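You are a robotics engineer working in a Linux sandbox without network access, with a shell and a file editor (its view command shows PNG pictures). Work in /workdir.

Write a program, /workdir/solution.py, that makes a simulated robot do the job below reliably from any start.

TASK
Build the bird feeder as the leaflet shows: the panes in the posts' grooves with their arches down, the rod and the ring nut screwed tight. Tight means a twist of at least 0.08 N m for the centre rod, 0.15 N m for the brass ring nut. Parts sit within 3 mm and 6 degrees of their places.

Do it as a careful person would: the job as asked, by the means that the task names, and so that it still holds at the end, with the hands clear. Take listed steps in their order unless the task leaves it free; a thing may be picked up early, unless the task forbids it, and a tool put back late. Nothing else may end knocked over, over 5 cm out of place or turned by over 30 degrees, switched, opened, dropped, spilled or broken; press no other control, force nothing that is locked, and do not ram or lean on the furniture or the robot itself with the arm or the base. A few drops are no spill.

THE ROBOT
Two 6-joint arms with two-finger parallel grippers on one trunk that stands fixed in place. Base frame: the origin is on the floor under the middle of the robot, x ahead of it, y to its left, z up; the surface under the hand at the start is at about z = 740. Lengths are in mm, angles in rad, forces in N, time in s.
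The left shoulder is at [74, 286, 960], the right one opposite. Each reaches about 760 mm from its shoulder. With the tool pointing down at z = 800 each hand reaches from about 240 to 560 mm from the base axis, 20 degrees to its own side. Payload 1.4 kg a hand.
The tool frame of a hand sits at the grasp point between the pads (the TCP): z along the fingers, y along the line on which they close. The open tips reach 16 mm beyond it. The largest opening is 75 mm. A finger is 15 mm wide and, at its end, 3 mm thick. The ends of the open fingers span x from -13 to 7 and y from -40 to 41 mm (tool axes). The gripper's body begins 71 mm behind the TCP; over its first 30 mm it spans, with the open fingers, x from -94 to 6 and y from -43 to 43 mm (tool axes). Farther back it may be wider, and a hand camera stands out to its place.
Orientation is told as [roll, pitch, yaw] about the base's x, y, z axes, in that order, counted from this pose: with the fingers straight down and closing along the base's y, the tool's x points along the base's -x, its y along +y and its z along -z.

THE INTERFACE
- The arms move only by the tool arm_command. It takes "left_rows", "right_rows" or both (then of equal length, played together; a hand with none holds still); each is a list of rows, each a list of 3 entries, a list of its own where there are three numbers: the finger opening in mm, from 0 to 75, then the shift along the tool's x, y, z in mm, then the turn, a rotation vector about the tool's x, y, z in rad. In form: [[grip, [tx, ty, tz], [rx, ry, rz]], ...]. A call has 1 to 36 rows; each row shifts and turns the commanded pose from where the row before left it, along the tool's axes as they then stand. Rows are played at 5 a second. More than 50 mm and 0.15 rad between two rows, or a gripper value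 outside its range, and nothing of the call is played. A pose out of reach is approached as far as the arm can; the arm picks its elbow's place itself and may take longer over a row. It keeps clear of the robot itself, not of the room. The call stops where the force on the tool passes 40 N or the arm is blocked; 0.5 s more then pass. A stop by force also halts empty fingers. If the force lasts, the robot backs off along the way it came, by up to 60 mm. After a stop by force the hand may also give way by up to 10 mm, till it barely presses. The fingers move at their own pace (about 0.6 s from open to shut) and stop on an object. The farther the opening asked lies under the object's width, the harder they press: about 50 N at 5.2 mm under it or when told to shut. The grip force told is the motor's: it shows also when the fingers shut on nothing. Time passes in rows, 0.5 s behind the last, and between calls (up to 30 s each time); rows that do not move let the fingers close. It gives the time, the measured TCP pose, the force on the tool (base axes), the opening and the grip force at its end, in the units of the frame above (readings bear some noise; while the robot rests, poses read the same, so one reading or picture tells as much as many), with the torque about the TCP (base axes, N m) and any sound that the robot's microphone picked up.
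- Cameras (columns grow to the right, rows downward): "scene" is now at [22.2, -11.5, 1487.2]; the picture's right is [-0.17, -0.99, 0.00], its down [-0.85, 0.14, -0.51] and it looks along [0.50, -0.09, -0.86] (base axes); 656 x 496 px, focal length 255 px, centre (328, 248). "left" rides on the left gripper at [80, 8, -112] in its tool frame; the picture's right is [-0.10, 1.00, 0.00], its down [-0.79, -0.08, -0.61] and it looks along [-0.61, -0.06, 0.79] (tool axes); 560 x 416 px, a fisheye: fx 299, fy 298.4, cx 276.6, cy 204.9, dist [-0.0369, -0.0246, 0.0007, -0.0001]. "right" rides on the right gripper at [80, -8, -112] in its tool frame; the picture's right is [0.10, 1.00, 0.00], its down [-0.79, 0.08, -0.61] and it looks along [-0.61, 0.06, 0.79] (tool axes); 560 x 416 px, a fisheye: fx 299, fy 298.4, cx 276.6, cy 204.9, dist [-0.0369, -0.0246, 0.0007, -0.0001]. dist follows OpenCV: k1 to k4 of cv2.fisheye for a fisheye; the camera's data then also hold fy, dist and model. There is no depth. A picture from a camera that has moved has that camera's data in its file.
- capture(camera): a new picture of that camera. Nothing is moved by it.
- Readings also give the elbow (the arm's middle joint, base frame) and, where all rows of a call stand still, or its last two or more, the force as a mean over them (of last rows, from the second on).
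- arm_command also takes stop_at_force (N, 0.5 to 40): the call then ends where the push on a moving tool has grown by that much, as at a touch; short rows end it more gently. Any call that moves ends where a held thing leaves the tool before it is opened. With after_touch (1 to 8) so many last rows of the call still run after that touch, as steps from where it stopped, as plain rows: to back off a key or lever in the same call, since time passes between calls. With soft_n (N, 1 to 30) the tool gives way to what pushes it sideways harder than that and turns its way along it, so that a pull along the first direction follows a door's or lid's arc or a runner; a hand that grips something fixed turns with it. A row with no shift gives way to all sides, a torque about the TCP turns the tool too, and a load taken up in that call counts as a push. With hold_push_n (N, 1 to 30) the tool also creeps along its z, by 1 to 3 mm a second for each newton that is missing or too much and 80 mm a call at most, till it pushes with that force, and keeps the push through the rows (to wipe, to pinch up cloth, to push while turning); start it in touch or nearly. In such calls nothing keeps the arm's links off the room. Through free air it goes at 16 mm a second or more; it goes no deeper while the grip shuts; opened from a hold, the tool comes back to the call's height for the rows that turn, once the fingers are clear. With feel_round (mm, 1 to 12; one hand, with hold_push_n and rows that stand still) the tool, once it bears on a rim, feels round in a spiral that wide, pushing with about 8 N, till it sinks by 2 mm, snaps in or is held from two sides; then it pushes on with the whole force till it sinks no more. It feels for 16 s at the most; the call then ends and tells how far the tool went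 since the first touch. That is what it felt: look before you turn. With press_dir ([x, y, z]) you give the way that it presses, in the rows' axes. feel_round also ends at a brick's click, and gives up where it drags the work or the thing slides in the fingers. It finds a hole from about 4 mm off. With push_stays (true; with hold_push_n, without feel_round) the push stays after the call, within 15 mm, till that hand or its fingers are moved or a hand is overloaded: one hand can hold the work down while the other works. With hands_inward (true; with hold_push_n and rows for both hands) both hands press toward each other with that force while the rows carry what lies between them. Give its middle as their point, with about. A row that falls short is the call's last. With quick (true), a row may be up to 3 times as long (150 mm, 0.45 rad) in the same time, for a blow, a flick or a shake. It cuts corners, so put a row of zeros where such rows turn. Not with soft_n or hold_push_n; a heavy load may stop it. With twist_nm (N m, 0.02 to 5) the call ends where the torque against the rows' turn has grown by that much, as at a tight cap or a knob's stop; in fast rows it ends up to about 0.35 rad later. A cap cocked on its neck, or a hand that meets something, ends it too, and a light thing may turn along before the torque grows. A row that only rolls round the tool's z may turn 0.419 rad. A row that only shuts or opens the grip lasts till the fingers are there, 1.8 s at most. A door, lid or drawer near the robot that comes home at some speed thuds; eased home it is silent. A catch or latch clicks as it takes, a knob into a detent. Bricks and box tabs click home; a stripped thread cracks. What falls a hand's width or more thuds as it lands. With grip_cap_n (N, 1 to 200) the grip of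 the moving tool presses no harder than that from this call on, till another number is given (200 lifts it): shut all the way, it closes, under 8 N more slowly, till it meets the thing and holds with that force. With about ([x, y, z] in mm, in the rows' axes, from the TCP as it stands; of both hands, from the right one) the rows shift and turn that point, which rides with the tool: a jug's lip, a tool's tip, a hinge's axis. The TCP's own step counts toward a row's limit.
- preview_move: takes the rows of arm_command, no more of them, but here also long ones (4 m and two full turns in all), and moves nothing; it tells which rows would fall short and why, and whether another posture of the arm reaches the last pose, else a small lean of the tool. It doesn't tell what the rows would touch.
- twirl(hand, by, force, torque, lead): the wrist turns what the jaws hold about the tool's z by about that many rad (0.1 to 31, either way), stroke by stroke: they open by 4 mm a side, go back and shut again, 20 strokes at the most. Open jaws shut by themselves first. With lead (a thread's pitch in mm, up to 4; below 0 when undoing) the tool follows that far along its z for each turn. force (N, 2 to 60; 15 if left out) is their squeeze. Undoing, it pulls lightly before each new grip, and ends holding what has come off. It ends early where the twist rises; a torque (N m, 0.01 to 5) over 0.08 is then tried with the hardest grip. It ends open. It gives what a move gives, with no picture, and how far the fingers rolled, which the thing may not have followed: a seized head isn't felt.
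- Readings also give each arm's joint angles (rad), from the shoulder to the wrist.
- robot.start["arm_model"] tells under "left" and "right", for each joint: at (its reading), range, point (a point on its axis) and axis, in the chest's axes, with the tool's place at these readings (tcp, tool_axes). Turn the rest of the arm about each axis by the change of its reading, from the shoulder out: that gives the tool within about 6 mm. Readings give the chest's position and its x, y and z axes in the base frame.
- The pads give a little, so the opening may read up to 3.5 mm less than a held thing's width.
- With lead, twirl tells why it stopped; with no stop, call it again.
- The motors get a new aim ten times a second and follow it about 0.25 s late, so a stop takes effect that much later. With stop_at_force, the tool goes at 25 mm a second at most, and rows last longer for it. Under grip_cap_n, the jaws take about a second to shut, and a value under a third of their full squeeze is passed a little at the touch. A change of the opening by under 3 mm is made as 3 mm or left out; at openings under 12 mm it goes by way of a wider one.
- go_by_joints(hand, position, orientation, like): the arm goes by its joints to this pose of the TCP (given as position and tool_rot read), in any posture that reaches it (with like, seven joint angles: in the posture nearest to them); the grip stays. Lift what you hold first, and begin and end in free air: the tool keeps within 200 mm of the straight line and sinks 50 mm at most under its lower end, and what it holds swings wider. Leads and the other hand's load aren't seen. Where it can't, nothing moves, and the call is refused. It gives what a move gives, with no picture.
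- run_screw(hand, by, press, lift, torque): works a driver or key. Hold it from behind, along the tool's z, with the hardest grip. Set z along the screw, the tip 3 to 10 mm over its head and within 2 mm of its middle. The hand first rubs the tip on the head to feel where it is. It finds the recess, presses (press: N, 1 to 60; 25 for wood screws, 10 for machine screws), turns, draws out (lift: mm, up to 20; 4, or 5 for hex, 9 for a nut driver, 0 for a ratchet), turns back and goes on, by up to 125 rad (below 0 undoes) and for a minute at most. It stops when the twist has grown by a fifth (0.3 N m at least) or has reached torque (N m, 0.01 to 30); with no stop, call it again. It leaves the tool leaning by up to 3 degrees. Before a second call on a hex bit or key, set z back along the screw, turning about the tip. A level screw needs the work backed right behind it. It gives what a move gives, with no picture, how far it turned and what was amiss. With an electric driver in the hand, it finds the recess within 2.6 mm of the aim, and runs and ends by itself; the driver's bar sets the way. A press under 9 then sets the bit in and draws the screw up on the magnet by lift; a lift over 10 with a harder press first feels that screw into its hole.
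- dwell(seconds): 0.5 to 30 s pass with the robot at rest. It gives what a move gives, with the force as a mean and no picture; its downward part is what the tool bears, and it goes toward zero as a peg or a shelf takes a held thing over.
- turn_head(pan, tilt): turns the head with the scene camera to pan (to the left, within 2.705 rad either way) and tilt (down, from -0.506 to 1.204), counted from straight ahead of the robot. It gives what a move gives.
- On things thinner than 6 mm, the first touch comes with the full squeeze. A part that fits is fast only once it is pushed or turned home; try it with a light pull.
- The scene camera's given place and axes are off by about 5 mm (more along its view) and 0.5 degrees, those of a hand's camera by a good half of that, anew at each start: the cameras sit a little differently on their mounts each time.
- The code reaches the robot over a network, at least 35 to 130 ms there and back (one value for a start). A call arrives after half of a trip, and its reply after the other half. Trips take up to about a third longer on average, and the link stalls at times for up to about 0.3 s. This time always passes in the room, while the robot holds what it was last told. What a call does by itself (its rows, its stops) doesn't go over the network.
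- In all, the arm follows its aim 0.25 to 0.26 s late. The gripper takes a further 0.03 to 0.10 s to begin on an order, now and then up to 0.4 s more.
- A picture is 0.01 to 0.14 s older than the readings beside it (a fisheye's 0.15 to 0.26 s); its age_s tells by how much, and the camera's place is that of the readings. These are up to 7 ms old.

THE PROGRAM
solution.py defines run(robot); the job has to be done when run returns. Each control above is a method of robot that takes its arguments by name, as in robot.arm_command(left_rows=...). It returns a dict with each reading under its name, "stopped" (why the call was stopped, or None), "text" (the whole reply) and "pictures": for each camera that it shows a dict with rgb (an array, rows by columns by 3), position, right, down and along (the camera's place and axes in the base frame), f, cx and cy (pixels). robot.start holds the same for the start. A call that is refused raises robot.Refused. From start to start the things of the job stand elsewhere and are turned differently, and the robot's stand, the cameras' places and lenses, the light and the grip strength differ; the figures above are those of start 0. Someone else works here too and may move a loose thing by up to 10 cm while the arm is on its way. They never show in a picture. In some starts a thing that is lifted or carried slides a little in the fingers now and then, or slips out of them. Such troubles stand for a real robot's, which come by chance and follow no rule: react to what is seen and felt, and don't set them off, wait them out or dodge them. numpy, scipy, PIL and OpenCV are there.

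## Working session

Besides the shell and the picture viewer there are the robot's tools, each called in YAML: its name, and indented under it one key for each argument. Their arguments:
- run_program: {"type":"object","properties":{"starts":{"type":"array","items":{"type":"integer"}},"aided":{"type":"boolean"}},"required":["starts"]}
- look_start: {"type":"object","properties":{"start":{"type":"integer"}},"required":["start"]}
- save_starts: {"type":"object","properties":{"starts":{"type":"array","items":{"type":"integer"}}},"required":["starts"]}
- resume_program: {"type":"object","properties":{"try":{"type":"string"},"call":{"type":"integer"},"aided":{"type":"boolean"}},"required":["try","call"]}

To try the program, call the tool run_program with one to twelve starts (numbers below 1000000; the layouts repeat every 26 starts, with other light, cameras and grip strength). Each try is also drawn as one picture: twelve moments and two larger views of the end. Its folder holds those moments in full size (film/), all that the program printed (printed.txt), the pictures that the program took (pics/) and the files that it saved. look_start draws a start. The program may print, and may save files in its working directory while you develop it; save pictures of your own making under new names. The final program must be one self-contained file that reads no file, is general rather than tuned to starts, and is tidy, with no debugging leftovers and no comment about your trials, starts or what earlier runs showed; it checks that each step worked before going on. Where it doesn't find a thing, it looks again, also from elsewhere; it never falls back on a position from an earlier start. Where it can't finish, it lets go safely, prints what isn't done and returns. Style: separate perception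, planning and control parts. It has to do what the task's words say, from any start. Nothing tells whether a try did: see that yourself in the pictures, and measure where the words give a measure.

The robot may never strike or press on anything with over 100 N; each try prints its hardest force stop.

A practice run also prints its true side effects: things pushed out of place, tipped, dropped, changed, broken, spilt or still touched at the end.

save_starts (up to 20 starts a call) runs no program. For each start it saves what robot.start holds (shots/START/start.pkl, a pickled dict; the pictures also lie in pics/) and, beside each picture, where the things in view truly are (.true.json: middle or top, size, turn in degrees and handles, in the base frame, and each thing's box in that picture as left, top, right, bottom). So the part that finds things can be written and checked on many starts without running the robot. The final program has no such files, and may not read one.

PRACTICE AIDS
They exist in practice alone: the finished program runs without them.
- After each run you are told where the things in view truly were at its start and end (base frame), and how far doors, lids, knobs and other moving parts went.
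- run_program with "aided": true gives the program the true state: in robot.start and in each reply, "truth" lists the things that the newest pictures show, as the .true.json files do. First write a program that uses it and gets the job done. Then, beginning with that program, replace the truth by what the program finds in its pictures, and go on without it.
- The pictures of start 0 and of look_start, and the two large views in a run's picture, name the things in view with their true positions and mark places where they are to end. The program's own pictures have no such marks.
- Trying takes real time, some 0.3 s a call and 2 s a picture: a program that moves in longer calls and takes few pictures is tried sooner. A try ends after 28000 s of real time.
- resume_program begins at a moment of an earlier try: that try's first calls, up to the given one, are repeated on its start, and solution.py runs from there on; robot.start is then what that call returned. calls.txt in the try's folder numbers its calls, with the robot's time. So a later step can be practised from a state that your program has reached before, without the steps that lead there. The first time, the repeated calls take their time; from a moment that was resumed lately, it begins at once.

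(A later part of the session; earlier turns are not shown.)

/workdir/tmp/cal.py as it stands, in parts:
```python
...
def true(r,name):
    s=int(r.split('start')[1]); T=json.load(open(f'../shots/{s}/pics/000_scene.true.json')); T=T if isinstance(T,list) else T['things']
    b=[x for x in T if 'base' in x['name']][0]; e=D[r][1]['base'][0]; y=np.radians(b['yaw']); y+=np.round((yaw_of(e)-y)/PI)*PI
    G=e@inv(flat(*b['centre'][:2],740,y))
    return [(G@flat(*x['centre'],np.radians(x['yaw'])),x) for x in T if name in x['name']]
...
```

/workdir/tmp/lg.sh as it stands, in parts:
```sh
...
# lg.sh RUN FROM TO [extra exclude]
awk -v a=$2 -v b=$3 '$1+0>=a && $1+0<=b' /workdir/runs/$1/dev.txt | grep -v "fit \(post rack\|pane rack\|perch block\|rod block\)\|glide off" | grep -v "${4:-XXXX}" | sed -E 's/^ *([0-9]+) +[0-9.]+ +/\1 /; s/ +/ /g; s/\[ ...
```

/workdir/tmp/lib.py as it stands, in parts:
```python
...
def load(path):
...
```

```bash
cd /workdir; cat src/p_job.py; cat tmp/dev.py tmp/rec.py tmp/x6.py tmp/x5.py
```

```text
# ======================================================================================================================
# The job
# ======================================================================================================================

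class Job:
    """Builds the feeder step by step; a step that goes wrong is thought out anew from what is then known."""

    TRIES = 8

    def __init__(self, robot):
        self.hands = Hands(robot)
        self.world, self.driver, self.rng = self.hands.world, self.hands.driver, self.hands.rng

    def insist(self, action, *arguments):
        for _ in range(self.TRIES - 1):
            try:
                return action(*arguments)
            except Trouble as trouble:
                print("Trying again:", trouble)
        return action(*arguments)

    def begin(self):
        """Finds the things, and each arm's errors by looking at the base."""
        world = self.world
        if world.sides is None:
            world.zones = [Node(pose(), None, zone_shape((200, -1000, TABLE), (1400, 1000, 900)), "zone")]
        if not self.hands.search([BASE]):
            raise Trouble("the base is not to be found")
        for arm in world.arms:
            seen = [world.base in marks or rediscover(world, view, world.base)
                    for view, marks in self.hands.look_round(arm, world.base, (280, 240, 170, 170))]
            if sum(seen) < 2:
                raise Trouble("the %s hand's camera doesn't make out the base" % arm.name)
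        if missing(world):
            self.hands.search(WANTED)

    def take(self, thing, seats):
        """Takes a thing up, if it can be done so that it can go on to one of some seats; gives the arm."""
        world = self.world
        for _ in range(4):
            if world.unsure(thing) > 4:
                hold = plan_take(world, thing, [], self.rng)
                self.hands.find(thing, hold and hold.arm)
            hold = plan_take(world, thing, seats, self.rng)
            if hold:
                self.hands.take(hold, thing)
                return hold.arm
            self.hands.rake(thing)
        raise Trouble("the %s is out of reach" % thing.name)

    def place_base(self):
        """Clears the way for the base and slides it to where both arms reach all of it."""
        world = self.world
        site = plan_site(world)
        for _ in range(16):
            error = offset(site, world.base.t)
            if norm(error[:2]) < 8 and abs(error[5]) < 0.07:
                return
            way = plan_slide(world, site)
            things = [arm.held for arm in world.arms if arm.held] or in_the_way(world, way)
            if things:
                arm = world.holder(things[0]) or self.take(things[0], [])
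                self.hands.put_down(arm, plan_spot(world, arm, swept_room(way), self.rng))
            else:
                if world.unsure(world.base) > 5:
                    self.hands.find(world.base)
                hold, count = plan_drag(world, way)
                self.hands.drag(hold, way[:count])
                self.hands.find(world.base, hold.arm)
        raise Trouble("the base doesn't get to its place")

    def loose(self, kind):
        """The things of a kind that are still to be built in: first one that is held, then the nearest."""
        world = self.world
        if not any(thing.seat is None for thing in world.of_kind(kind)):
            self.hands.search([kind, *(holder for holder in STOCK if STOCK[holder][0] is kind)])
        things = [thing for thing in world.of_kind(kind) if thing.seat is None]
        if not things:
            raise Trouble("no %s is to be found" % kind.name)
        return sorted(things, key=lambda thing: (not world.holder(thing), thing.middle()[0]))

    def bring(self, thing, wanted):
        """Gets a thing into a hand that can put it into a seat, if it can be one of the wanted; gives its Fitter."""
        world = self.world
        for _ in range(6):
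            arm = world.holder(thing) or self.take(thing, wanted)
            hold, free, over = Hold(arm, inv(thing.t), arm.gap), world.free_seats(thing.kind), None
            for seats in (wanted, free):
                cost, seat, goal = plan_seating(world, arm, seats)
                if np.isfinite(cost):
                    return Fitter(self.hands, arm, seat, goal)
                over = plan_hand_over(world, thing, hold, seating_options(world, world.other(arm), thing, seats), self.rng)
                if over:
                    break
            else:
                wishes = relay_options(world, arm, thing, seating_options(world, arm, thing, free))
                over = plan_hand_over(world, thing, hold, wishes, self.rng)
            if over:
                self.hands.hand_over(arm, *over[1:])
            elif thing.kind is not PANE:
                self.hands.put_down(arm, plan_spot(world, arm, swept_room(world.base.t[None]), self.rng))
        raise Trouble("no way to the seat for the " + thing.name)

    def install(self, kind):
        """Builds one more thing of a kind in."""
        world = self.world
        things, seats = self.loose(kind), world.free_seats(kind)
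        thing, screwer = things[0], Screwer(self.hands, things[0])
        if not (kind.thread and screwer.on_thread()):
            wanted = [plan_pairing(world, things, seats)] if len(seats) > 1 and not world.holder(thing) else seats
            fitter = self.bring(thing, wanted)
            try:
                fitter.approach()
                fitter.lower()
            except Trouble:
                fitter.withdraw()
                raise
            if not kind.thread:
                return fitter.leave()
            screwer.start(fitter.place(fitter.height()))
        screwer.tighten()

    def build(self):
        self.insist(self.begin)
        self.insist(self.place_base)
        for kind in SEATS:
            while self.world.free_seats(kind):
                self.insist(self.install, kind)

    def clear_hands(self):
        """Puts down what is still held, and takes the hands away from the work."""
        for arm in self.world.arms:
            if arm.held:
                self.hands.put_down(arm, plan_spot(self.world, arm, swept_room(self.world.base.t[None]), self.rng))
            self.hands.park(arm)

    def undone(self):
        return ["%d x %s" % (len(self.world.free_seats(kind)), kind.name) for kind in SEATS if self.world.free_seats(kind)]


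def run(robot):
    job = Job(robot)
    try:
        job.build()
    except Trouble as trouble:
        print("Stopped: %s. Not built in: %s." % (trouble, ", ".join(job.undone())))
    else:
        print("The bird feeder is built.")
    try:
        job.insist(job.clear_hands)
    except Trouble as trouble:
        print("The hands could not be taken clear:", trouble)
# ---- development tail: logging, overlays, checkpoints
import traceback,json,sys
LOG=open('dev.txt','w'); DEPTH=[0]; REC=[None]
def log(*a):
    r=REC[0]; print(f'{r.n:4d} {r.t:6.1f}',' '*DEPTH[0],*a,file=LOG,flush=True)
def short(x):
    if isinstance(x,(Arm,Thing,Kind)): return x.name
    if isinstance(x,Hold): return f'{x.arm.name}{x.grasp[:3,3].round()}z{x.grasp[:3,2].round(2)}'
    if isinstance(x,np.ndarray): return str(x[:3,3].round(1)) if x.shape==(4,4) else str(x.round(2)) if x.size<=6 else f'<{len(x)}>'
    if isinstance(x,(float,np.floating)): return f'{x:.2f}'
    if isinstance(x,(tuple,list)): return '('+','.join(map(short,x))+')'
    if isinstance(x,(int,str,bool,np.bool_,type(None))): return str(x)
    return '.'
def traced(cls,name,after=None):
    f=getattr(cls,name)
    def g(self,*a,**k):
        log(name,*map(short,a)); DEPTH[0]+=1
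        try: r=f(self,*a,**k)
        except Trouble as e:
            if not getattr(e,'told',0): log('TROUBLE',e); e.told=1
            raise
        finally: DEPTH[0]-=1
        if after: after(self,r,*a)
        return r
    setattr(cls,name,g)
os.makedirs('dv',exist_ok=True)
def flush_view():
    if not CUR: return
    im,n=CUR.pop(); cv2.imwrite(f'dv/{n:04d}.jpg',im,[cv2.IMWRITE_JPEG_QUALITY,88])
CUR=[]
_look=Driver.look
def look(self,name):
    flush_view(); v=_look(self,name); im=cv2.resize(v.rgb.astype(np.uint8)[:,:,::-1],None,fx=1.5,fy=1.5,interpolation=cv2.INTER_CUBIC); CUR.append((im,REC[0].n)); return v
Driver.look=look
_try=World.try_fit
def try_fit(self,view,thing,extra=0.,start=None):
    r=_try(self,view,thing,extra,start)
    if REC[0].n:
        old=thing.t; d=r.result[3]; thing.t=old@step(d); tr=Trace(view,thing,self.blinds()); tr.search(2)
        if r.count>(40 if thing.kind.shape.colour=='wood' else 0):
            log(f' fit{"+" if np.ndim(extra) else ""} {thing.name} {"S" if view.node is self.head_camera else "L" if view.node is self.left.camera else "R"} n{r.count} sh{r.share:.2f} su{r.surprise:.0f} d{d[:3].round(1)}{(d[3:]*1000).round()}')
        if CUR:
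            for u,o in zip(tr.pixels,(np.abs(tr.misfit())<1)&(tr.strength>0)): cv2.circle(CUR[0][0],tuple(np.rint(((u+.5)*1.5-.5)*16).astype(int)),12,((0,255,0) if r.share>.45 else (0,255,255)) if o else (0,0,255),-1,cv2.LINE_AA,4)
        thing.t=old
    return r
World.try_fit=try_fit
def globs():
    g={}
    for k,v in globals().items():
        if isinstance(v,Kind): g[id(v)]=(k,); g[id(v.shape)]=(k,'shape')
    for k,v in SEATS.items():
        for i,s in enumerate(v): g[id(s)]=(g[id(k)][0],i)
    return g
def save(job,tag):
    g=globs(); g[id(job.driver.robot)]=('robot',)
    class P(pickle.Pickler):
        def persistent_id(s,o):
            if isinstance(o,type) and o.__module__==Job.__module__: return ('cls',o.__name__)
            return g.get(id(o))
    r=job.driver.reply; job.driver.reply=None
    with open(f'cp{REC[0].n:04d}.pkl','wb') as f: P(f).dump(job)
    job.driver.reply=r; log('CHECKPOINT',tag)
_insist=Job.insist
def insist(self,action,*a):
    _insist(self,action,*a); save(self,a[0].name if a else 'step')
Job.insist=insist
def upgrade(job):
    W=job.world; W.__dict__.setdefault('refuted',[]); W.plate.shape=plate_shape()
    for a in W.arms: a.__dict__.setdefault('pinch',a.gap)
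    return job
def restore(path,robot):
    class U(pickle.Unpickler):
        def persistent_load(s,k):
            if k[0]=='robot': return robot
            if k[0]=='cls': return globals()[k[1]]
            o=globals()[k[0]]
            return o if len(k)==1 else o.shape if k[1]=='shape' else SEATS[o][k[1]]
    return U(open(path,'rb')).load()
def st(arm,d): return f'{arm.name} tcp{arm.tool.world()[:3,3].round(1)} gap{arm.gap:.1f}'
def err(s): h=s.height(); e=s.error(h); return f'h {h:.1f} err{e[:2].round(2)}{(e[3:]*1000).round()} bias{s.bias[:3].round(1)}'
for n in 'search find close_on take hand_over rake put_down drag let_go'.split(): traced(Hands,n)
for n in 'approach align probe stir descend leave'.split(): traced(Fitter,n,lambda s,r,*a: log(' ->',short(r),err(s)))
for n in 'start tighten'.split(): traced(Screwer,n)
_stroke=Screwer.stroke
def stroke(self,hold,postures):
    r=_stroke(self,hold,postures); log('stroke',len(postures),'twist',round(r,3),'base yaw',round(yaw_of(self.world.base.t),3),'z',round(self.thing.t[2,3]-self.seat[2,3],1)); return r
Screwer.stroke=stroke
for n in 'begin place_base bring install'.split(): traced(Job,n)
_glide=Driver.glide
def glide(self,arm,goal,*a,**k):
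    _glide(self,arm,goal,*a,**k); t=arm.tool.world(); log(' glide off',(t[:3,3]-goal[:3,3]).round(1),(rotvec(t[:3,:3]@goal[:3,:3].T)*1000).round())
Driver.glide=glide
_grip=Driver.grip
def grip(self,arm,*a,**k):
    M=self.reply and self.reply[arm.name+'_moment']; w=arm.tool.world(); _grip(self,arm,*a,**k); log(' grip',short(a),st(arm,self),'F',self.reply[arm.name+'_grip_force'],'M',M and M[2],self.reply[arm.name+'_moment'][2],'spring',round(-rotvec(arm.tool.world()[:3,:3]@w[:3,:3].T)[2]*10,2))
Driver.grip=grip
def start_job(robot):
    REC[0]=robot=Recorder(robot)
    if robot.start.get('time',0)>0 or 'arm_model' not in robot.start:
        path,n=open('/workdir/tmp/resume.txt').read().split(); robot.n=int(n)
        return upgrade(restore(f'/workdir/runs/{path}/cp{int(n):04d}.pkl',robot)),True
    return Job(robot),False
def run(robot):
    job,resumed=start_job(robot)
    try: script(job,resumed)
    except Exception:
        s=traceback.format_exc(); log(s); print(s.strip().splitlines()[-1],job.undone()[:1])
        try: save(job,'failed')
        except Exception: pass
    try: _insist(job,job.clear_hands)
    except Exception: s=traceback.format_exc(); log(s); print('clear:',s.strip().splitlines()[-1])
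    flush_view(); r=REC[0]; print('calls',r.n,'sim',round(r.t),'wait',round(r.wait),'cpu',round(time.process_time()))
# ---- development recorder
import pickle,time,os,zlib
np.set_printoptions(precision=2,suppress=True,linewidth=200)
class Recorder:
    def __init__(s,robot):
        s.r=robot; s.start=robot.start; s.Refused=robot.Refused; s.f=open('log.pkl','wb'); s.n=0; s.tag=''; s.t=0; s.wait=0
        s.put(('start',{},robot.start,''))
    def put(s,x):
        r=dict(x[2]); r['pictures']={k:{**p,'rgb':cv2.imencode('.png',p['rgb'])[1]} for k,p in r.get('pictures',{}).items()}
        pickle.dump((x[0],x[1],r,x[3]),s.f); s.f.flush()
    def __getattr__(s,name):
        def call(**kw):
            t=time.time(); r=getattr(s.r,name)(**kw); s.wait+=time.time()-t; s.n+=1; s.t=r.get('time',s.t); s.put((name,kw,r,s.tag)); return r
        return call
def script(job,resumed):
    Job.TRIES=4
    if not resumed: return job.build()
    W,D,H=job.world,job.driver,job.hands
    try: job.insist(job.install,NUT)
    except Trouble as e: log('GAVE UP',e); save(job,'x')
    nut=W.of_kind(NUT)[0]
    hold=plan_screwing(W,nut); arm=hold.arm; H.make_room(arm)
    D.grips[arm]=45.
    D.go(arm,posture_for(arm,backed_off(arm,nut.world()@hold.grasp)))
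    def ring():
        view=H.glance(arm)[0]; t0=nut.t.copy(); best=[]
        for a in np.arange(0,PI,.15):
            nut.t=t0@turn(Z*a); tr=Trace(view,nut,W.blinds()); tr.search(2); best.append((tr.share(1.5),a))
        nut.t=t0@turn(Z*max(best)[1]); W.estimate.doubt(nut,(0,0,0,0,0,.1)); W.measure(view,nut); log('ring yaw',round(yaw_of(nut.world())%PI,2),max(best)[0])
    ring()
    tool=nut.world()@turn(Z*yaw_of(inv(nut.world())@arm.tool.world()@inv(NUT.thread.grasp)))@NUT.thread.grasp
    D.glide_freely(arm,tool,10)
    def steps(tool,n,da):
        for i in range(1,n+1):
            goal=spun(tool,nut.world()[:3,3],-da*i); D.follow(arm,np.array([arm.inverse(spun(goal,nut.world()[:3,3],da))[0],arm.inverse(goal)[0]]),30)
            r=D.reply; log('step',i,'lag',round(rotvec(arm.tool.world()[:3,:3]@goal[:3,:3].T)[2],3),'M',r[arm.name+'_moment'][2],'F',r[arm.name+'_force'],'gap',arm.gap,[l for l in r['text'].split('\n') if 'sound' in l])
            if r[arm.name+'_moment'][2]>.9: break
    D.grip(arm,0,200); steps(tool,8,.1); D.grip(arm,45); D.glide(arm,tool); ring()
    tools=[nut.world()@turn(Z*a)@from_above(33) for a in (0,PI)]
    tool=min(tools,key=lambda t:abs(rotvec(t[:3,:3]@tool[:3,:3].T)[2]+.8))
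    D.glide(arm,tool); D.grip(arm,0,200); steps(tool,22,.04); D.grip(arm,45); ring(); H.let_go(arm,25,20)
def script(job,resumed):
    Job.TRIES=3
    if not resumed: return job.build()
    for kind in SEATS:
        while job.world.free_seats(kind): job.insist(job.install,kind)
    job.hands.search([])
```

```bash
cd /workdir; grep -n "TROUBLE" runs/025_start*/dev.txt | sed 's/runs\/025_//; s/\/dev.txt//; s/  */ /g' | cut -c1-130; cat tmp/s3.py | head -40; cat tmp/cp.py tmp/lg.sh tmp/top.py; ls shots | tr '\n' ' '
```

```text
start1:248: 208 548.5 TROUBLE the rod doesn't get tight
start1:422: 320 802.7 TROUBLE the cup doesn't sit in its place
start1:435: 329 823.0 TROUBLE the right arm stopped: stopped in row 5 (right hand): the held thing left the tool; the commanded po
start1:454: 336 850.3 TROUBLE the cup is out of reach
start1:458: 336 850.3 TROUBLE the cup is out of reach
start10:236: 229 589.0 TROUBLE the rod doesn't get tight
start10:1482: 802 1582.8 TROUBLE the perch is out of reach
start10:1532: 839 1650.9 TROUBLE the perch is out of reach
start10:1550: 850 1672.2 TROUBLE the perch is out of reach
start10:1554: 850 1672.2 TROUBLE the perch is out of reach
start11:107: 75 167.1 TROUBLE the rod doesn't come onto its line
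start11:1046: 516 977.8 TROUBLE no way to the seat for the pane
start11:1049: 516 977.8 TROUBLE no way to the seat for the pane
start11:1052: 516 977.8 TROUBLE no way to the seat for the pane
start11:1055: 516 977.8 TROUBLE no way to the seat for the pane
start12:22: 21 52.5 TROUBLE no way for the base past the holders
start12:24: 21 52.5 TROUBLE no way for the base past the holders
start12:26: 21 52.5 TROUBLE no way for the base past the holders
start12:28: 21 52.5 TROUBLE no way for the base past the holders
start2:128: 93 212.5 TROUBLE the rod wasn't seen in front of the fingers
start2:1452: 652 1257.4 TROUBLE the pane doesn't go in
start2:1938: 883 1649.8 TROUBLE no way to the seat for the perch
start2:2023: 946 1743.8 TROUBLE the right arm stopped: stopped in row 14 (right hand): the held thing left the tool; the commanded
start2:2123:1014 1837.5 TROUBLE no way to the seat for the perch
start2:2164:1043 1878.6 TROUBLE no free place for the perch
start3:263: 198 462.6 TROUBLE no clear way for the left arm
start3:1442: 603 1077.5 TROUBLE the frame doesn't go in
start3:1753: 672 1164.4 TROUBLE the frame doesn't go in
start3:2121: 742 1250.8 TROUBLE the frame doesn't go in
start3:2400: 805 1331.7 TROUBLE the frame doesn't go in
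start4:36: 29 72.7 TROUBLE no free place for the frame
start4:38: 29 72.7 TROUBLE no free place for the frame
start4:40: 29 72.7 TROUBLE no free place for the frame
start4:42: 29 72.7 TROUBLE no free place for the frame
start5:1483: 718 1346.1 TROUBLE the fingers shut to 0 mm on the perch
start5:1613: 792 1488.5 TROUBLE the fingers shut to 0 mm on the perch
start5:1708: 860 1590.5 TROUBLE no way to the seat for the perch
start5:1795: 926 1680.7 TROUBLE no way to the seat for the perch
start5:1881: 992 1779.8 TROUBLE no way to the seat for the perch
start6:244: 218 569.0 TROUBLE the rod doesn't get tight
start6:1404: 710 1475.7 TROUBLE the fingers shut to 0 mm on the perch
start7:54: 46 106.6 TROUBLE no free place for the perch
start7:56: 46 106.6 TROUBLE no free place for the perch
start7:58: 46 106.6 TROUBLE no free place for the perch
start7:60: 46 106.6 TROUBLE no free place for the perch
start9:1088: 508 966.5 TROUBLE the pane sticks on its way down
start9:1346: 571 1049.7 TROUBLE the pane is out of reach
start9:1350: 571 1049.7 TROUBLE the pane is out of reach
start9:1354: 571 1049.7 TROUBLE the pane is out of reach
start9:1358: 571 1049.7 TROUBLE the pane is out of reach
from lib import *
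import json
rng=np.random.default_rng(0)
def world_of(s):
    st=pickle.load(open(f'/workdir/shots/{s}/start.pkl','rb')); W=World(st)
    survey(W,W.view('scene',st['pictures']['scene']),vec(500,0,740),1000,2.5); return W
if __name__=='__main__':
  for s in range(20):
    W=world_of(s); out=[]
    for th in W.things:
        if th.kind in STOCK or th.kind in (BASE,PERCH_BLOCK): continue
        c=min(take_costs(W,a,th,[W.base]+[o for o in W.of_kind(th.kind) if o.parent and o.middle()[0]<th.middle()[0]]).min() for a in W.arms)
        r=min(norm((th.middle()-a.foot)[:2]) for a in W.arms)
        if c>2.5: out.append(f'{th.name}{th.middle()[:2].round()} r{r:.0f} {c:.1f}')
    print(s,[k.name for k in missing(W)],'; '.join(out),flush=True)
from lib import *
import lib,_all
def restore(path):
    class U(pickle.Unpickler):
        def persistent_load(s,k):
            if k[0]=='robot': return None
            if k[0]=='cls': return getattr(_all,k[1])
            o=getattr(_all,k[0])
            return o if len(k)==1 else o.shape if k[1]=='shape' else SEATS[o][k[1]]
    return U(open('/workdir/runs/'+path,'rb')).load()
def views(run,cp,first,pick):
    """yield (call, world, view) for chosen calls with the checkpoint's estimate; first = call number of log entry 0"""
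    W=restore(f'{run}/cp{cp:04d}.pkl').world
    for i,(n,kw,r,tag) in enumerate(load(run)):
        if 'left_position' in r: W.read(r)
        if n=='capture' and i+first in pick: yield i+first,W,W.view(kw['camera'],r['pictures'][kw['camera']])
def zoom(view,things,W,point,half=60,scale=5,marks=True):
    c=view.project(point); x0,y0=np.clip(np.rint(c-half).astype(int),0,view.size-2*half)
    im=cv2.resize(view.rgb[y0:y0+2*half,x0:x0+2*half,::-1].astype(np.uint8),None,fx=scale,fy=scale,interpolation=cv2.INTER_CUBIC)
    for t in things:
        for u in Trace(view,t,W.blinds()).pixels: cv2.circle(im,tuple(np.rint(((u-(x0,y0)+.5)*scale-.5)*16).astype(int)),16,(0,255,0),-1,cv2.LINE_AA,4)
    return np.ascontiguousarray(im[::-1,::-1])
#!/bin/bash
# lg.sh RUN FROM TO [extra exclude]
awk -v a=$2 -v b=$3 '$1+0>=a && $1+0<=b' /workdir/runs/$1/dev.txt | grep -v "fit \(post rack\|pane rack\|perch block\|rod block\)\|glide off" | grep -v "${4:-XXXX}" | sed -E 's/^ *([0-9]+) +[0-9.]+ +/\1 /; s/ +/ /g; s/\[ /[/g; s/\.( |\])/\1/g' | cut -c1-120
from cp import *
COL=dict(wood=(120,170,220),steel=(150,150,150),yellow=(0,220,240),blue=(220,100,0),red=(0,0,220),glass=(220,240,180),green=(40,140,40),copper=(60,110,200),brass=(40,190,200),dark=(60,60,60))
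def topview(W,extra=(),arms=False,label=''):
    sc=.55; im=np.full((int(900*sc),int(1500*sc),3),255,np.uint8)
    def px(p): return np.c_[(850-p[:,1])*sc,(950-p[:,0])*sc].round().astype(np.int32)
    nodes=W.zones+[W.plate]+sorted(W.things,key=lambda t:t.middle()[2])+list(extra)+(W.left.body+W.right.body if arms else [])
    for n in nodes:
        for _,c,_ in n.shape.solids:
            h=cv2.convexHull(px(carry(n.world(),c)))
            if n in W.zones or n in extra or n.shape.colour=='dark': cv2.polylines(im,[h],True,(255,0,255) if n in extra else (0,0,0))
            else: cv2.fillConvexPoly(im,h,COL[n.shape.colour]); cv2.polylines(im,[h],True,(0,0,0))
    for a in W.arms:
        for r in (400,700): cv2.circle(im,tuple(int(v) for v in px(a.foot[None])[0]),int(r*sc),(200,200,200))
    cv2.putText(im,label,(5,20),0,.6,(0,0,255),2)
    return im
if __name__=='__main__':
    ims=[topview(restore(p).world,arms=True,label=p) for p in sys.argv[1:]]
    while len(ims)%2 and len(ims)>1: ims.append(ims[0]*0)
    cv2.imwrite('/workdir/tmp/o.png',np.vstack([np.hstack(ims[i:i+2]) for i in range(0,len(ims),2)]))
0 1 10 11 12 13 14 15 16 17 18 19 2 3 4 5 6 7 8 9 
```

```bash
cd /workdir; tmp/lg.sh 025_start1 318 336 | head -50; tmp/lg.sh 025_start2 930 960 "fit base" | head -50; cat tmp/lib.py; cat tmp/p4.py
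```

```text
319 fit base R n162 sh0.75 su1 d[0.1 -0 -0.1][-0 -0 1]
319 fit cup R n31 sh0.30 su1 d[0.5 -0.5 -0.3][-1 1 -0]
319 fit+ cup R n31 sh0.62 su1 d[0.2 -0.5 -1.8][-41 75 -1]
320 fit base L n261 sh0.84 su2 d[-0.4 -0.3 0.2][2 0 -3]
320 fit cup L n69 sh0.75 su8 d[0.1 -0.1 -0.9][30 -70 -55]
320 TROUBLE the cup doesn't sit in its place
320 install cup
320 bring cup ([-82 0 15])
320 take right[-1 -3 34]z[0.1 0.38 -0.92] cup
321 close_on right[-1 -3 34]z[0.1 0.38 -0.92] cup
323 fit base R n139 sh0.92 su3 d[0.3 -1 0.4][-3 -1 -2]
323 fit cup R n69 sh0.73 su21 d[-0.7 1.1 1.2][5 2 50]
326 grip (0,20.00) right tcp[241 103.2 786.5] gap34.6 F 16.7 M 0.03 0.03 spring -0.02
328 fit base R n121 sh0.92 su1 d[-0.2 -0.6 0.4][-2 0 -1]
328 fit cup R n75 sh0.44 su1 d[0.5 0.9 0.2][-0 -7 3]
328 fit+ cup R n75 sh0.43 su0 d[0.5 1 0.1][-0 -8 -1]
328 approach
329 TROUBLE the right arm stopped: stopped in row 5 (right hand): the held thing left the tool; the commanded pose is no
329 install cup
329 bring cup ([-82 0 15])
329 find cup None
332 fit base L n260 sh0.85 su11 d[-1 0.1 1.4][2 3 -6]
332 fit cup L n57 sh0.25 su0 d[5.9 3.8 0 ][0 -0 113]
332 fit cup L n57 sh0.25 su0 d[5.9 3.8 0 ][0 -0 113]
332 fit cup L n60 sh0.41 su0 d[1 -1.5 0.1][-0 0 80]
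334 fit base L n376 sh0.87 su1 d[0.3 0 0.1][-1 0 2]
336 fit base L n237 sh0.90 su8 d[-0.7 0.5 0.7][5 2 -4]
336 fit cup L n60 sh0.21 su0 d[3.5 5.3 -0 ][-0 0 59]
336 fit cup L n60 sh0.21 su0 d[3.5 5.3 -0 ][-0 0 59]
336 fit cup L n21 sh0.48 su1 d[-3 -3 -2][-134 133 -0]
336 rake cup
336 TROUBLE the cup is out of reach
336 install cup
336 bring cup ([-82 0 15])
336 rake cup
336 TROUBLE the cup is out of reach
336 Traceback (most recent call last):
336 CHECKPOINT failed
932 grip (0,200.00) right tcp[323.8 -478.5 759.3] gap10.5 F 60.3 M 0.0 0.01 spring 0.05
934 fit perch R n54 sh0.83 su1 d[-1.4 0.7 0 ][1 8 -18]
934 put_down right [319.2 -471.3 745.2]
936 let_go right 11.50 14
937 grip (25.50) right tcp[298 -473.6 756.8] gap25.5 F 0.0 M -0.03 0.02 spring 0.01
938 take right[2 14 20]z[-0 -1 0] perch
938 close_on right[2 14 20]z[-0 -1 0] perch
940 fit perch R n98 sh0.92 su2 d[-1.2 -0.1 1.9][-18 -9 -32]
943 grip (0,200.00) right tcp[298.9 -474.9 760.6] gap10.2 F 60.3 M 0.04 0.01 spring -0.01
945 fit perch R n56 sh0.79 su0 d[-0.7 -0.1 0 ][-5 5 -1]
945 put_down right [324.7 -466.5 745.2]
946 TROUBLE the right arm stopped: stopped in row 14 (right hand): the held thing left the tool; the commanded pose is n
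946 install perch
946 bring perch ([0 83 39])
946 find perch right
948 fit perch R n103 sh0.89 su8 d[-15.9 -1.7 51.6][11 2465 100]
948 fit perch R n103 sh0.89 su8 d[-15.9 -1.7 51.6][11 2465 100]
948 take right[-2 14 20]z[0 -1 0] perch
948 close_on right[-2 14 20]z[0 -1 0] perch
950 fit perch R n91 sh0.81 su1 d[0.1 0.2 0.3][9 -1 5]
953 grip (0,200.00) right tcp[321.7 -503.5 759.4] gap10.5 F 60.2 M 0.0 0.0 spring -0.0
955 fit perch R n53 sh0.86 su0 d[-0.1 0.1 -0 ][7 2 9]
955 put_down right [299.8 -517.6 745.2]
957 let_go right 11.50 14
958 grip (25.50) right tcp[304.6 -498.7 758.1] gap25.5 F 0.0 M 0.03 -0.01 spring 0.02
959 take right[-2 14 20]z[0 -1 0] perch
959 close_on right[-2 14 20]z[0 -1 0] perch
import glob,pickle,sys,time
_src=''.join(open(f).read() for f in sorted(glob.glob('/workdir/src/[a-z]_*.py')))
open('/workdir/tmp/_all.py','w').write(_src)
from _all import *
np.set_printoptions(precision=3,suppress=True,linewidth=200)
def campose(P): 
    M=np.stack([P['right'],P['down'],P['along']],1); u,_,vt=np.linalg.svd(M); return pose(P['position'],u@vt)
def draw(view,traces,scale=2,crop=None,flip=True):
    im=cv2.resize(view.rgb.astype(np.uint8)[:,:,::-1],None,fx=scale,fy=scale,interpolation=cv2.INTER_CUBIC)
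    for tr in traces:
        if not len(tr.points): continue
        now=view.project(carry(tr.thing.world(),tr.points)); ok=(np.abs(tr.misfit())<1)&(tr.strength>0)
        for u,o in zip(now,ok): cv2.circle(im,tuple(np.rint(((u+.5)*scale-.5)*16).astype(int)),14,(0,255,0) if o else (0,0,255),-1,cv2.LINE_AA,4)
    if flip: im=im[::-1,::-1]
    if crop: im=im[int(crop[1]*scale):int(crop[3]*scale),int(crop[0]*scale):int(crop[2]*scale)]
    return np.ascontiguousarray(im)
def grid(ims,cols,out):
    ims=list(ims)
    while len(ims)%cols: ims.append(np.zeros_like(ims[0]))
    cv2.imwrite(out,np.vstack([np.hstack(ims[i:i+cols]) for i in range(0,len(ims),cols)]))
def load(path):
    out=[]
    with open(path if path.endswith('pkl') else f'/workdir/runs/{path}/log.pkl','rb') as f:
        while True:
            try: x=pickle.load(f)
            except EOFError: break
            for p in x[2].get('pictures',{}).values(): p['rgb']=cv2.imdecode(p['rgb'],1)
            out.append(x)
    return out
from lib import *
L=load(sys.argv[1]); a,b=int(sys.argv[2]),int(sys.argv[3]); arm=sys.argv[4]
for n in range(a,b+1):
    name,kw,r,tag=L[n]
    if name=='arm_command':
        print(n,list(kw)[0][:5],len(list(kw.values())[0]),*[np.array(r[arm+k]) for k in ('_position','_tool_rot','_force','_moment')],r[arm+'_finger_gap'],r['text'][r['text'].find('sound'):][:60] if 'sound' in r['text'] else '')
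```

```bash
cd /workdir/tmp; python3 - <<'E'
from lib import *
for run,a,b,arm in (('025_start1',326,329,'right'),('025_start2',943,946,'right')):
    L=load(run)
    for n in range(a,b+1):
        name,kw,r,tag=L[n]
        if name=='arm_command': print(n,len(list(kw.values())[0]),r['time'],r[arm+'_position'],r[arm+'_finger_gap'],r[arm+'_grip_force'],r['stopped'])
    print([l for l in r['text'].split('\n') if 'sound' in l or 'stopped' in l])
E
cd ..; ls runs/025_start1; tail -5 runs/025_start1/printed.txt; grep -c "grip (0" runs/025_start*/dev.txt
```

```text
326 1 818.6 [244.7, 107.3, 792.3] 34.6 16.7 None
327 4 819.9 [245.8, 107.0, 813.5] 34.6 16.2 None
329 20 823.0 [233.9, 79.5, 849.6] 5.0 0.0 stopped in row 5 (right hand): the held thing left the tool; the commanded pose is now the measured one
['stopped in row 5 (right hand): the held thing left the tool; the commanded pose is now the measured one']
943 1 1738.3 [295.5, -472.8, 764.5] 10.2 60.3 None
944 3 1739.5 [296.5, -472.3, 777.2] 10.2 60.2 None
946 16 1743.8 [319.6, -484.3, 798.2] 0.0 40.7 stopped in row 14 (right hand): the held thing left the tool; the commanded pose is now the measured one
['stopped in row 14 (right hand): the held thing left the tool; the commanded pose is now the measured one']
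calls.txt
cp0021.pkl
cp0051.pkl
cp0257.pkl
cp0289.pkl
cp0336.pkl
dev.txt
dv
film
film.png
log.pkl
pics
printed.txt
solution.py
Trying again: the cup doesn't sit in its place
Trying again: the right arm stopped: stopped in row 5 (right hand): the held thing left the tool; the commanded pose is now the measured one
Trying again: the cup is out of reach
<run_path>.Trouble: the cup is out of reach ['2 x cup']
calls 337 sim 857 wait 922 cpu 32
runs/025_start1/dev.txt:39
runs/025_start10/dev.txt:62
runs/025_start11/dev.txt:27
runs/025_start12/dev.txt:0
runs/025_start2/dev.txt:62
runs/025_start3/dev.txt:31
runs/025_start4/dev.txt:1
runs/025_start5/dev.txt:67
runs/025_start6/dev.txt:77
runs/025_start7/dev.txt:2
runs/025_start8/dev.txt:53
runs/025_start9/dev.txt:28
```

```bash
cd /workdir; for s in 0 13 14 15 16 17 18 19; do echo $s: $(ls -d runs/*_start$s 2>/dev/null | xargs -n1 basename | tr '\n' ' ') $(ls runs/*_start$s/cp*.pkl 2>/dev/null | head -3 | sed 's/runs\///'); done; ls runs/025_start*/cp00[0-4]*.pkl | sed 's/runs\/025_//' | tr '\n' ' '; ls shots/13 shots/13/pics; python3 -c "
import json;d=json.load(open('/workdir/shots/13/pics/000_scene.true.json'));print(type(d));print(json.dumps(d)[:1200])"
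```

```text
0: 008_start0 009_start0 010_start0 011_start0 012_start0 013_start0 014_start0 015_start0 016_start0 017_start0 018_start0 019_start0 021_start0 022_start0 023_start0 024_start0 009_start0/cp0021.pkl 009_start0/cp0151.pkl 009_start0/cp0162.pkl
13: 005_start13
14:
15:
16: 020_start16 020_start16/cp0021.pkl
17: 005_start17 020_start17 020_start17/cp0021.pkl
18: 007_start18
19:
start1/cp0021.pkl start10/cp0027.pkl start11/cp0021.pkl start11/cp0048.pkl start12/cp0021.pkl start2/cp0021.pkl start3/cp0021.pkl start4/cp0021.pkl start4/cp0029.pkl start5/cp0021.pkl start6/cp0021.pkl start7/cp0025.pkl start7/cp0046.pkl start8/cp0021.pkl start8/cp0047.pkl start9/cp0021.pkl shots/13:
pics
start.pkl

shots/13/pics:
000_left.json
000_left.png
000_left.true.json
000_right.json
000_right.png
000_right.true.json
000_scene.json
000_scene.png
000_scene.true.json
<class 'dict'>
{"time_s": 0.0, "things": [{"name": "feeder base", "centre": [435.0, 44.0, 759.0], "size": [240.0, 180.0, 39.0], "yaw": -12.0, "tilt": 0, "foot_top_z": [740.0, 779.0], "box": [278, 218, 371, 317]}, {"name": "seed cone", "centre": [564.0, -513.0, 759.0], "size": [62.0, 62.0, 38.0], "yaw": 20.0, "tilt": 0, "foot_top_z": [740.0, 778.0], "box": [512, 237, 535, 257]}, {"name": "grooved post", "centre": [416.0, -266.0, 806.0], "size": [16.0, 16.0, 120.0], "yaw": 90.0, "tilt": 0, "foot_top_z": [746.0, 866.0], "box": [440, 261, 460, 286]}, {"name": "feeder pane", "centre": [414.0, -364.0, 793.0], "size": [80.0, 3.0, 98.0], "yaw": -90.0, "tilt": 2, "foot_top_z": [744.0, 842.0], "box": [467, 270, 514, 287]}, {"name": "green perch", "centre": [276.0, -143.0, 745.0], "size": [100.0, 12.0, 37.0], "yaw": -95.0, "tilt": 88, "foot_top_z": [739.0, 752.0], "box": [375, 321, 417, 342]}, {"name": "grooved post", "centre": [462.0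, -266.0, 806.0], "size": [16.0, 16.0, 120.0], "yaw": 90.0, "tilt": 0, "foot_top_z": [746.0, 866.0], "box": [438, 244, 458, 270]}, {"name": "feeder pane", "centre": [454.0, -364.0, 793.0], "size": [80.0, 3.0, 98.0], "yaw": -90.0, "tilt": 2, "foot_top_z": [744.0, 842.0], "box": basename: missing operand
Try 'basename --help' for more information.
basename: missing operand
Try 'basename --help' for more information.
basename: missing operand
Try 'basename --help' for more information.
```

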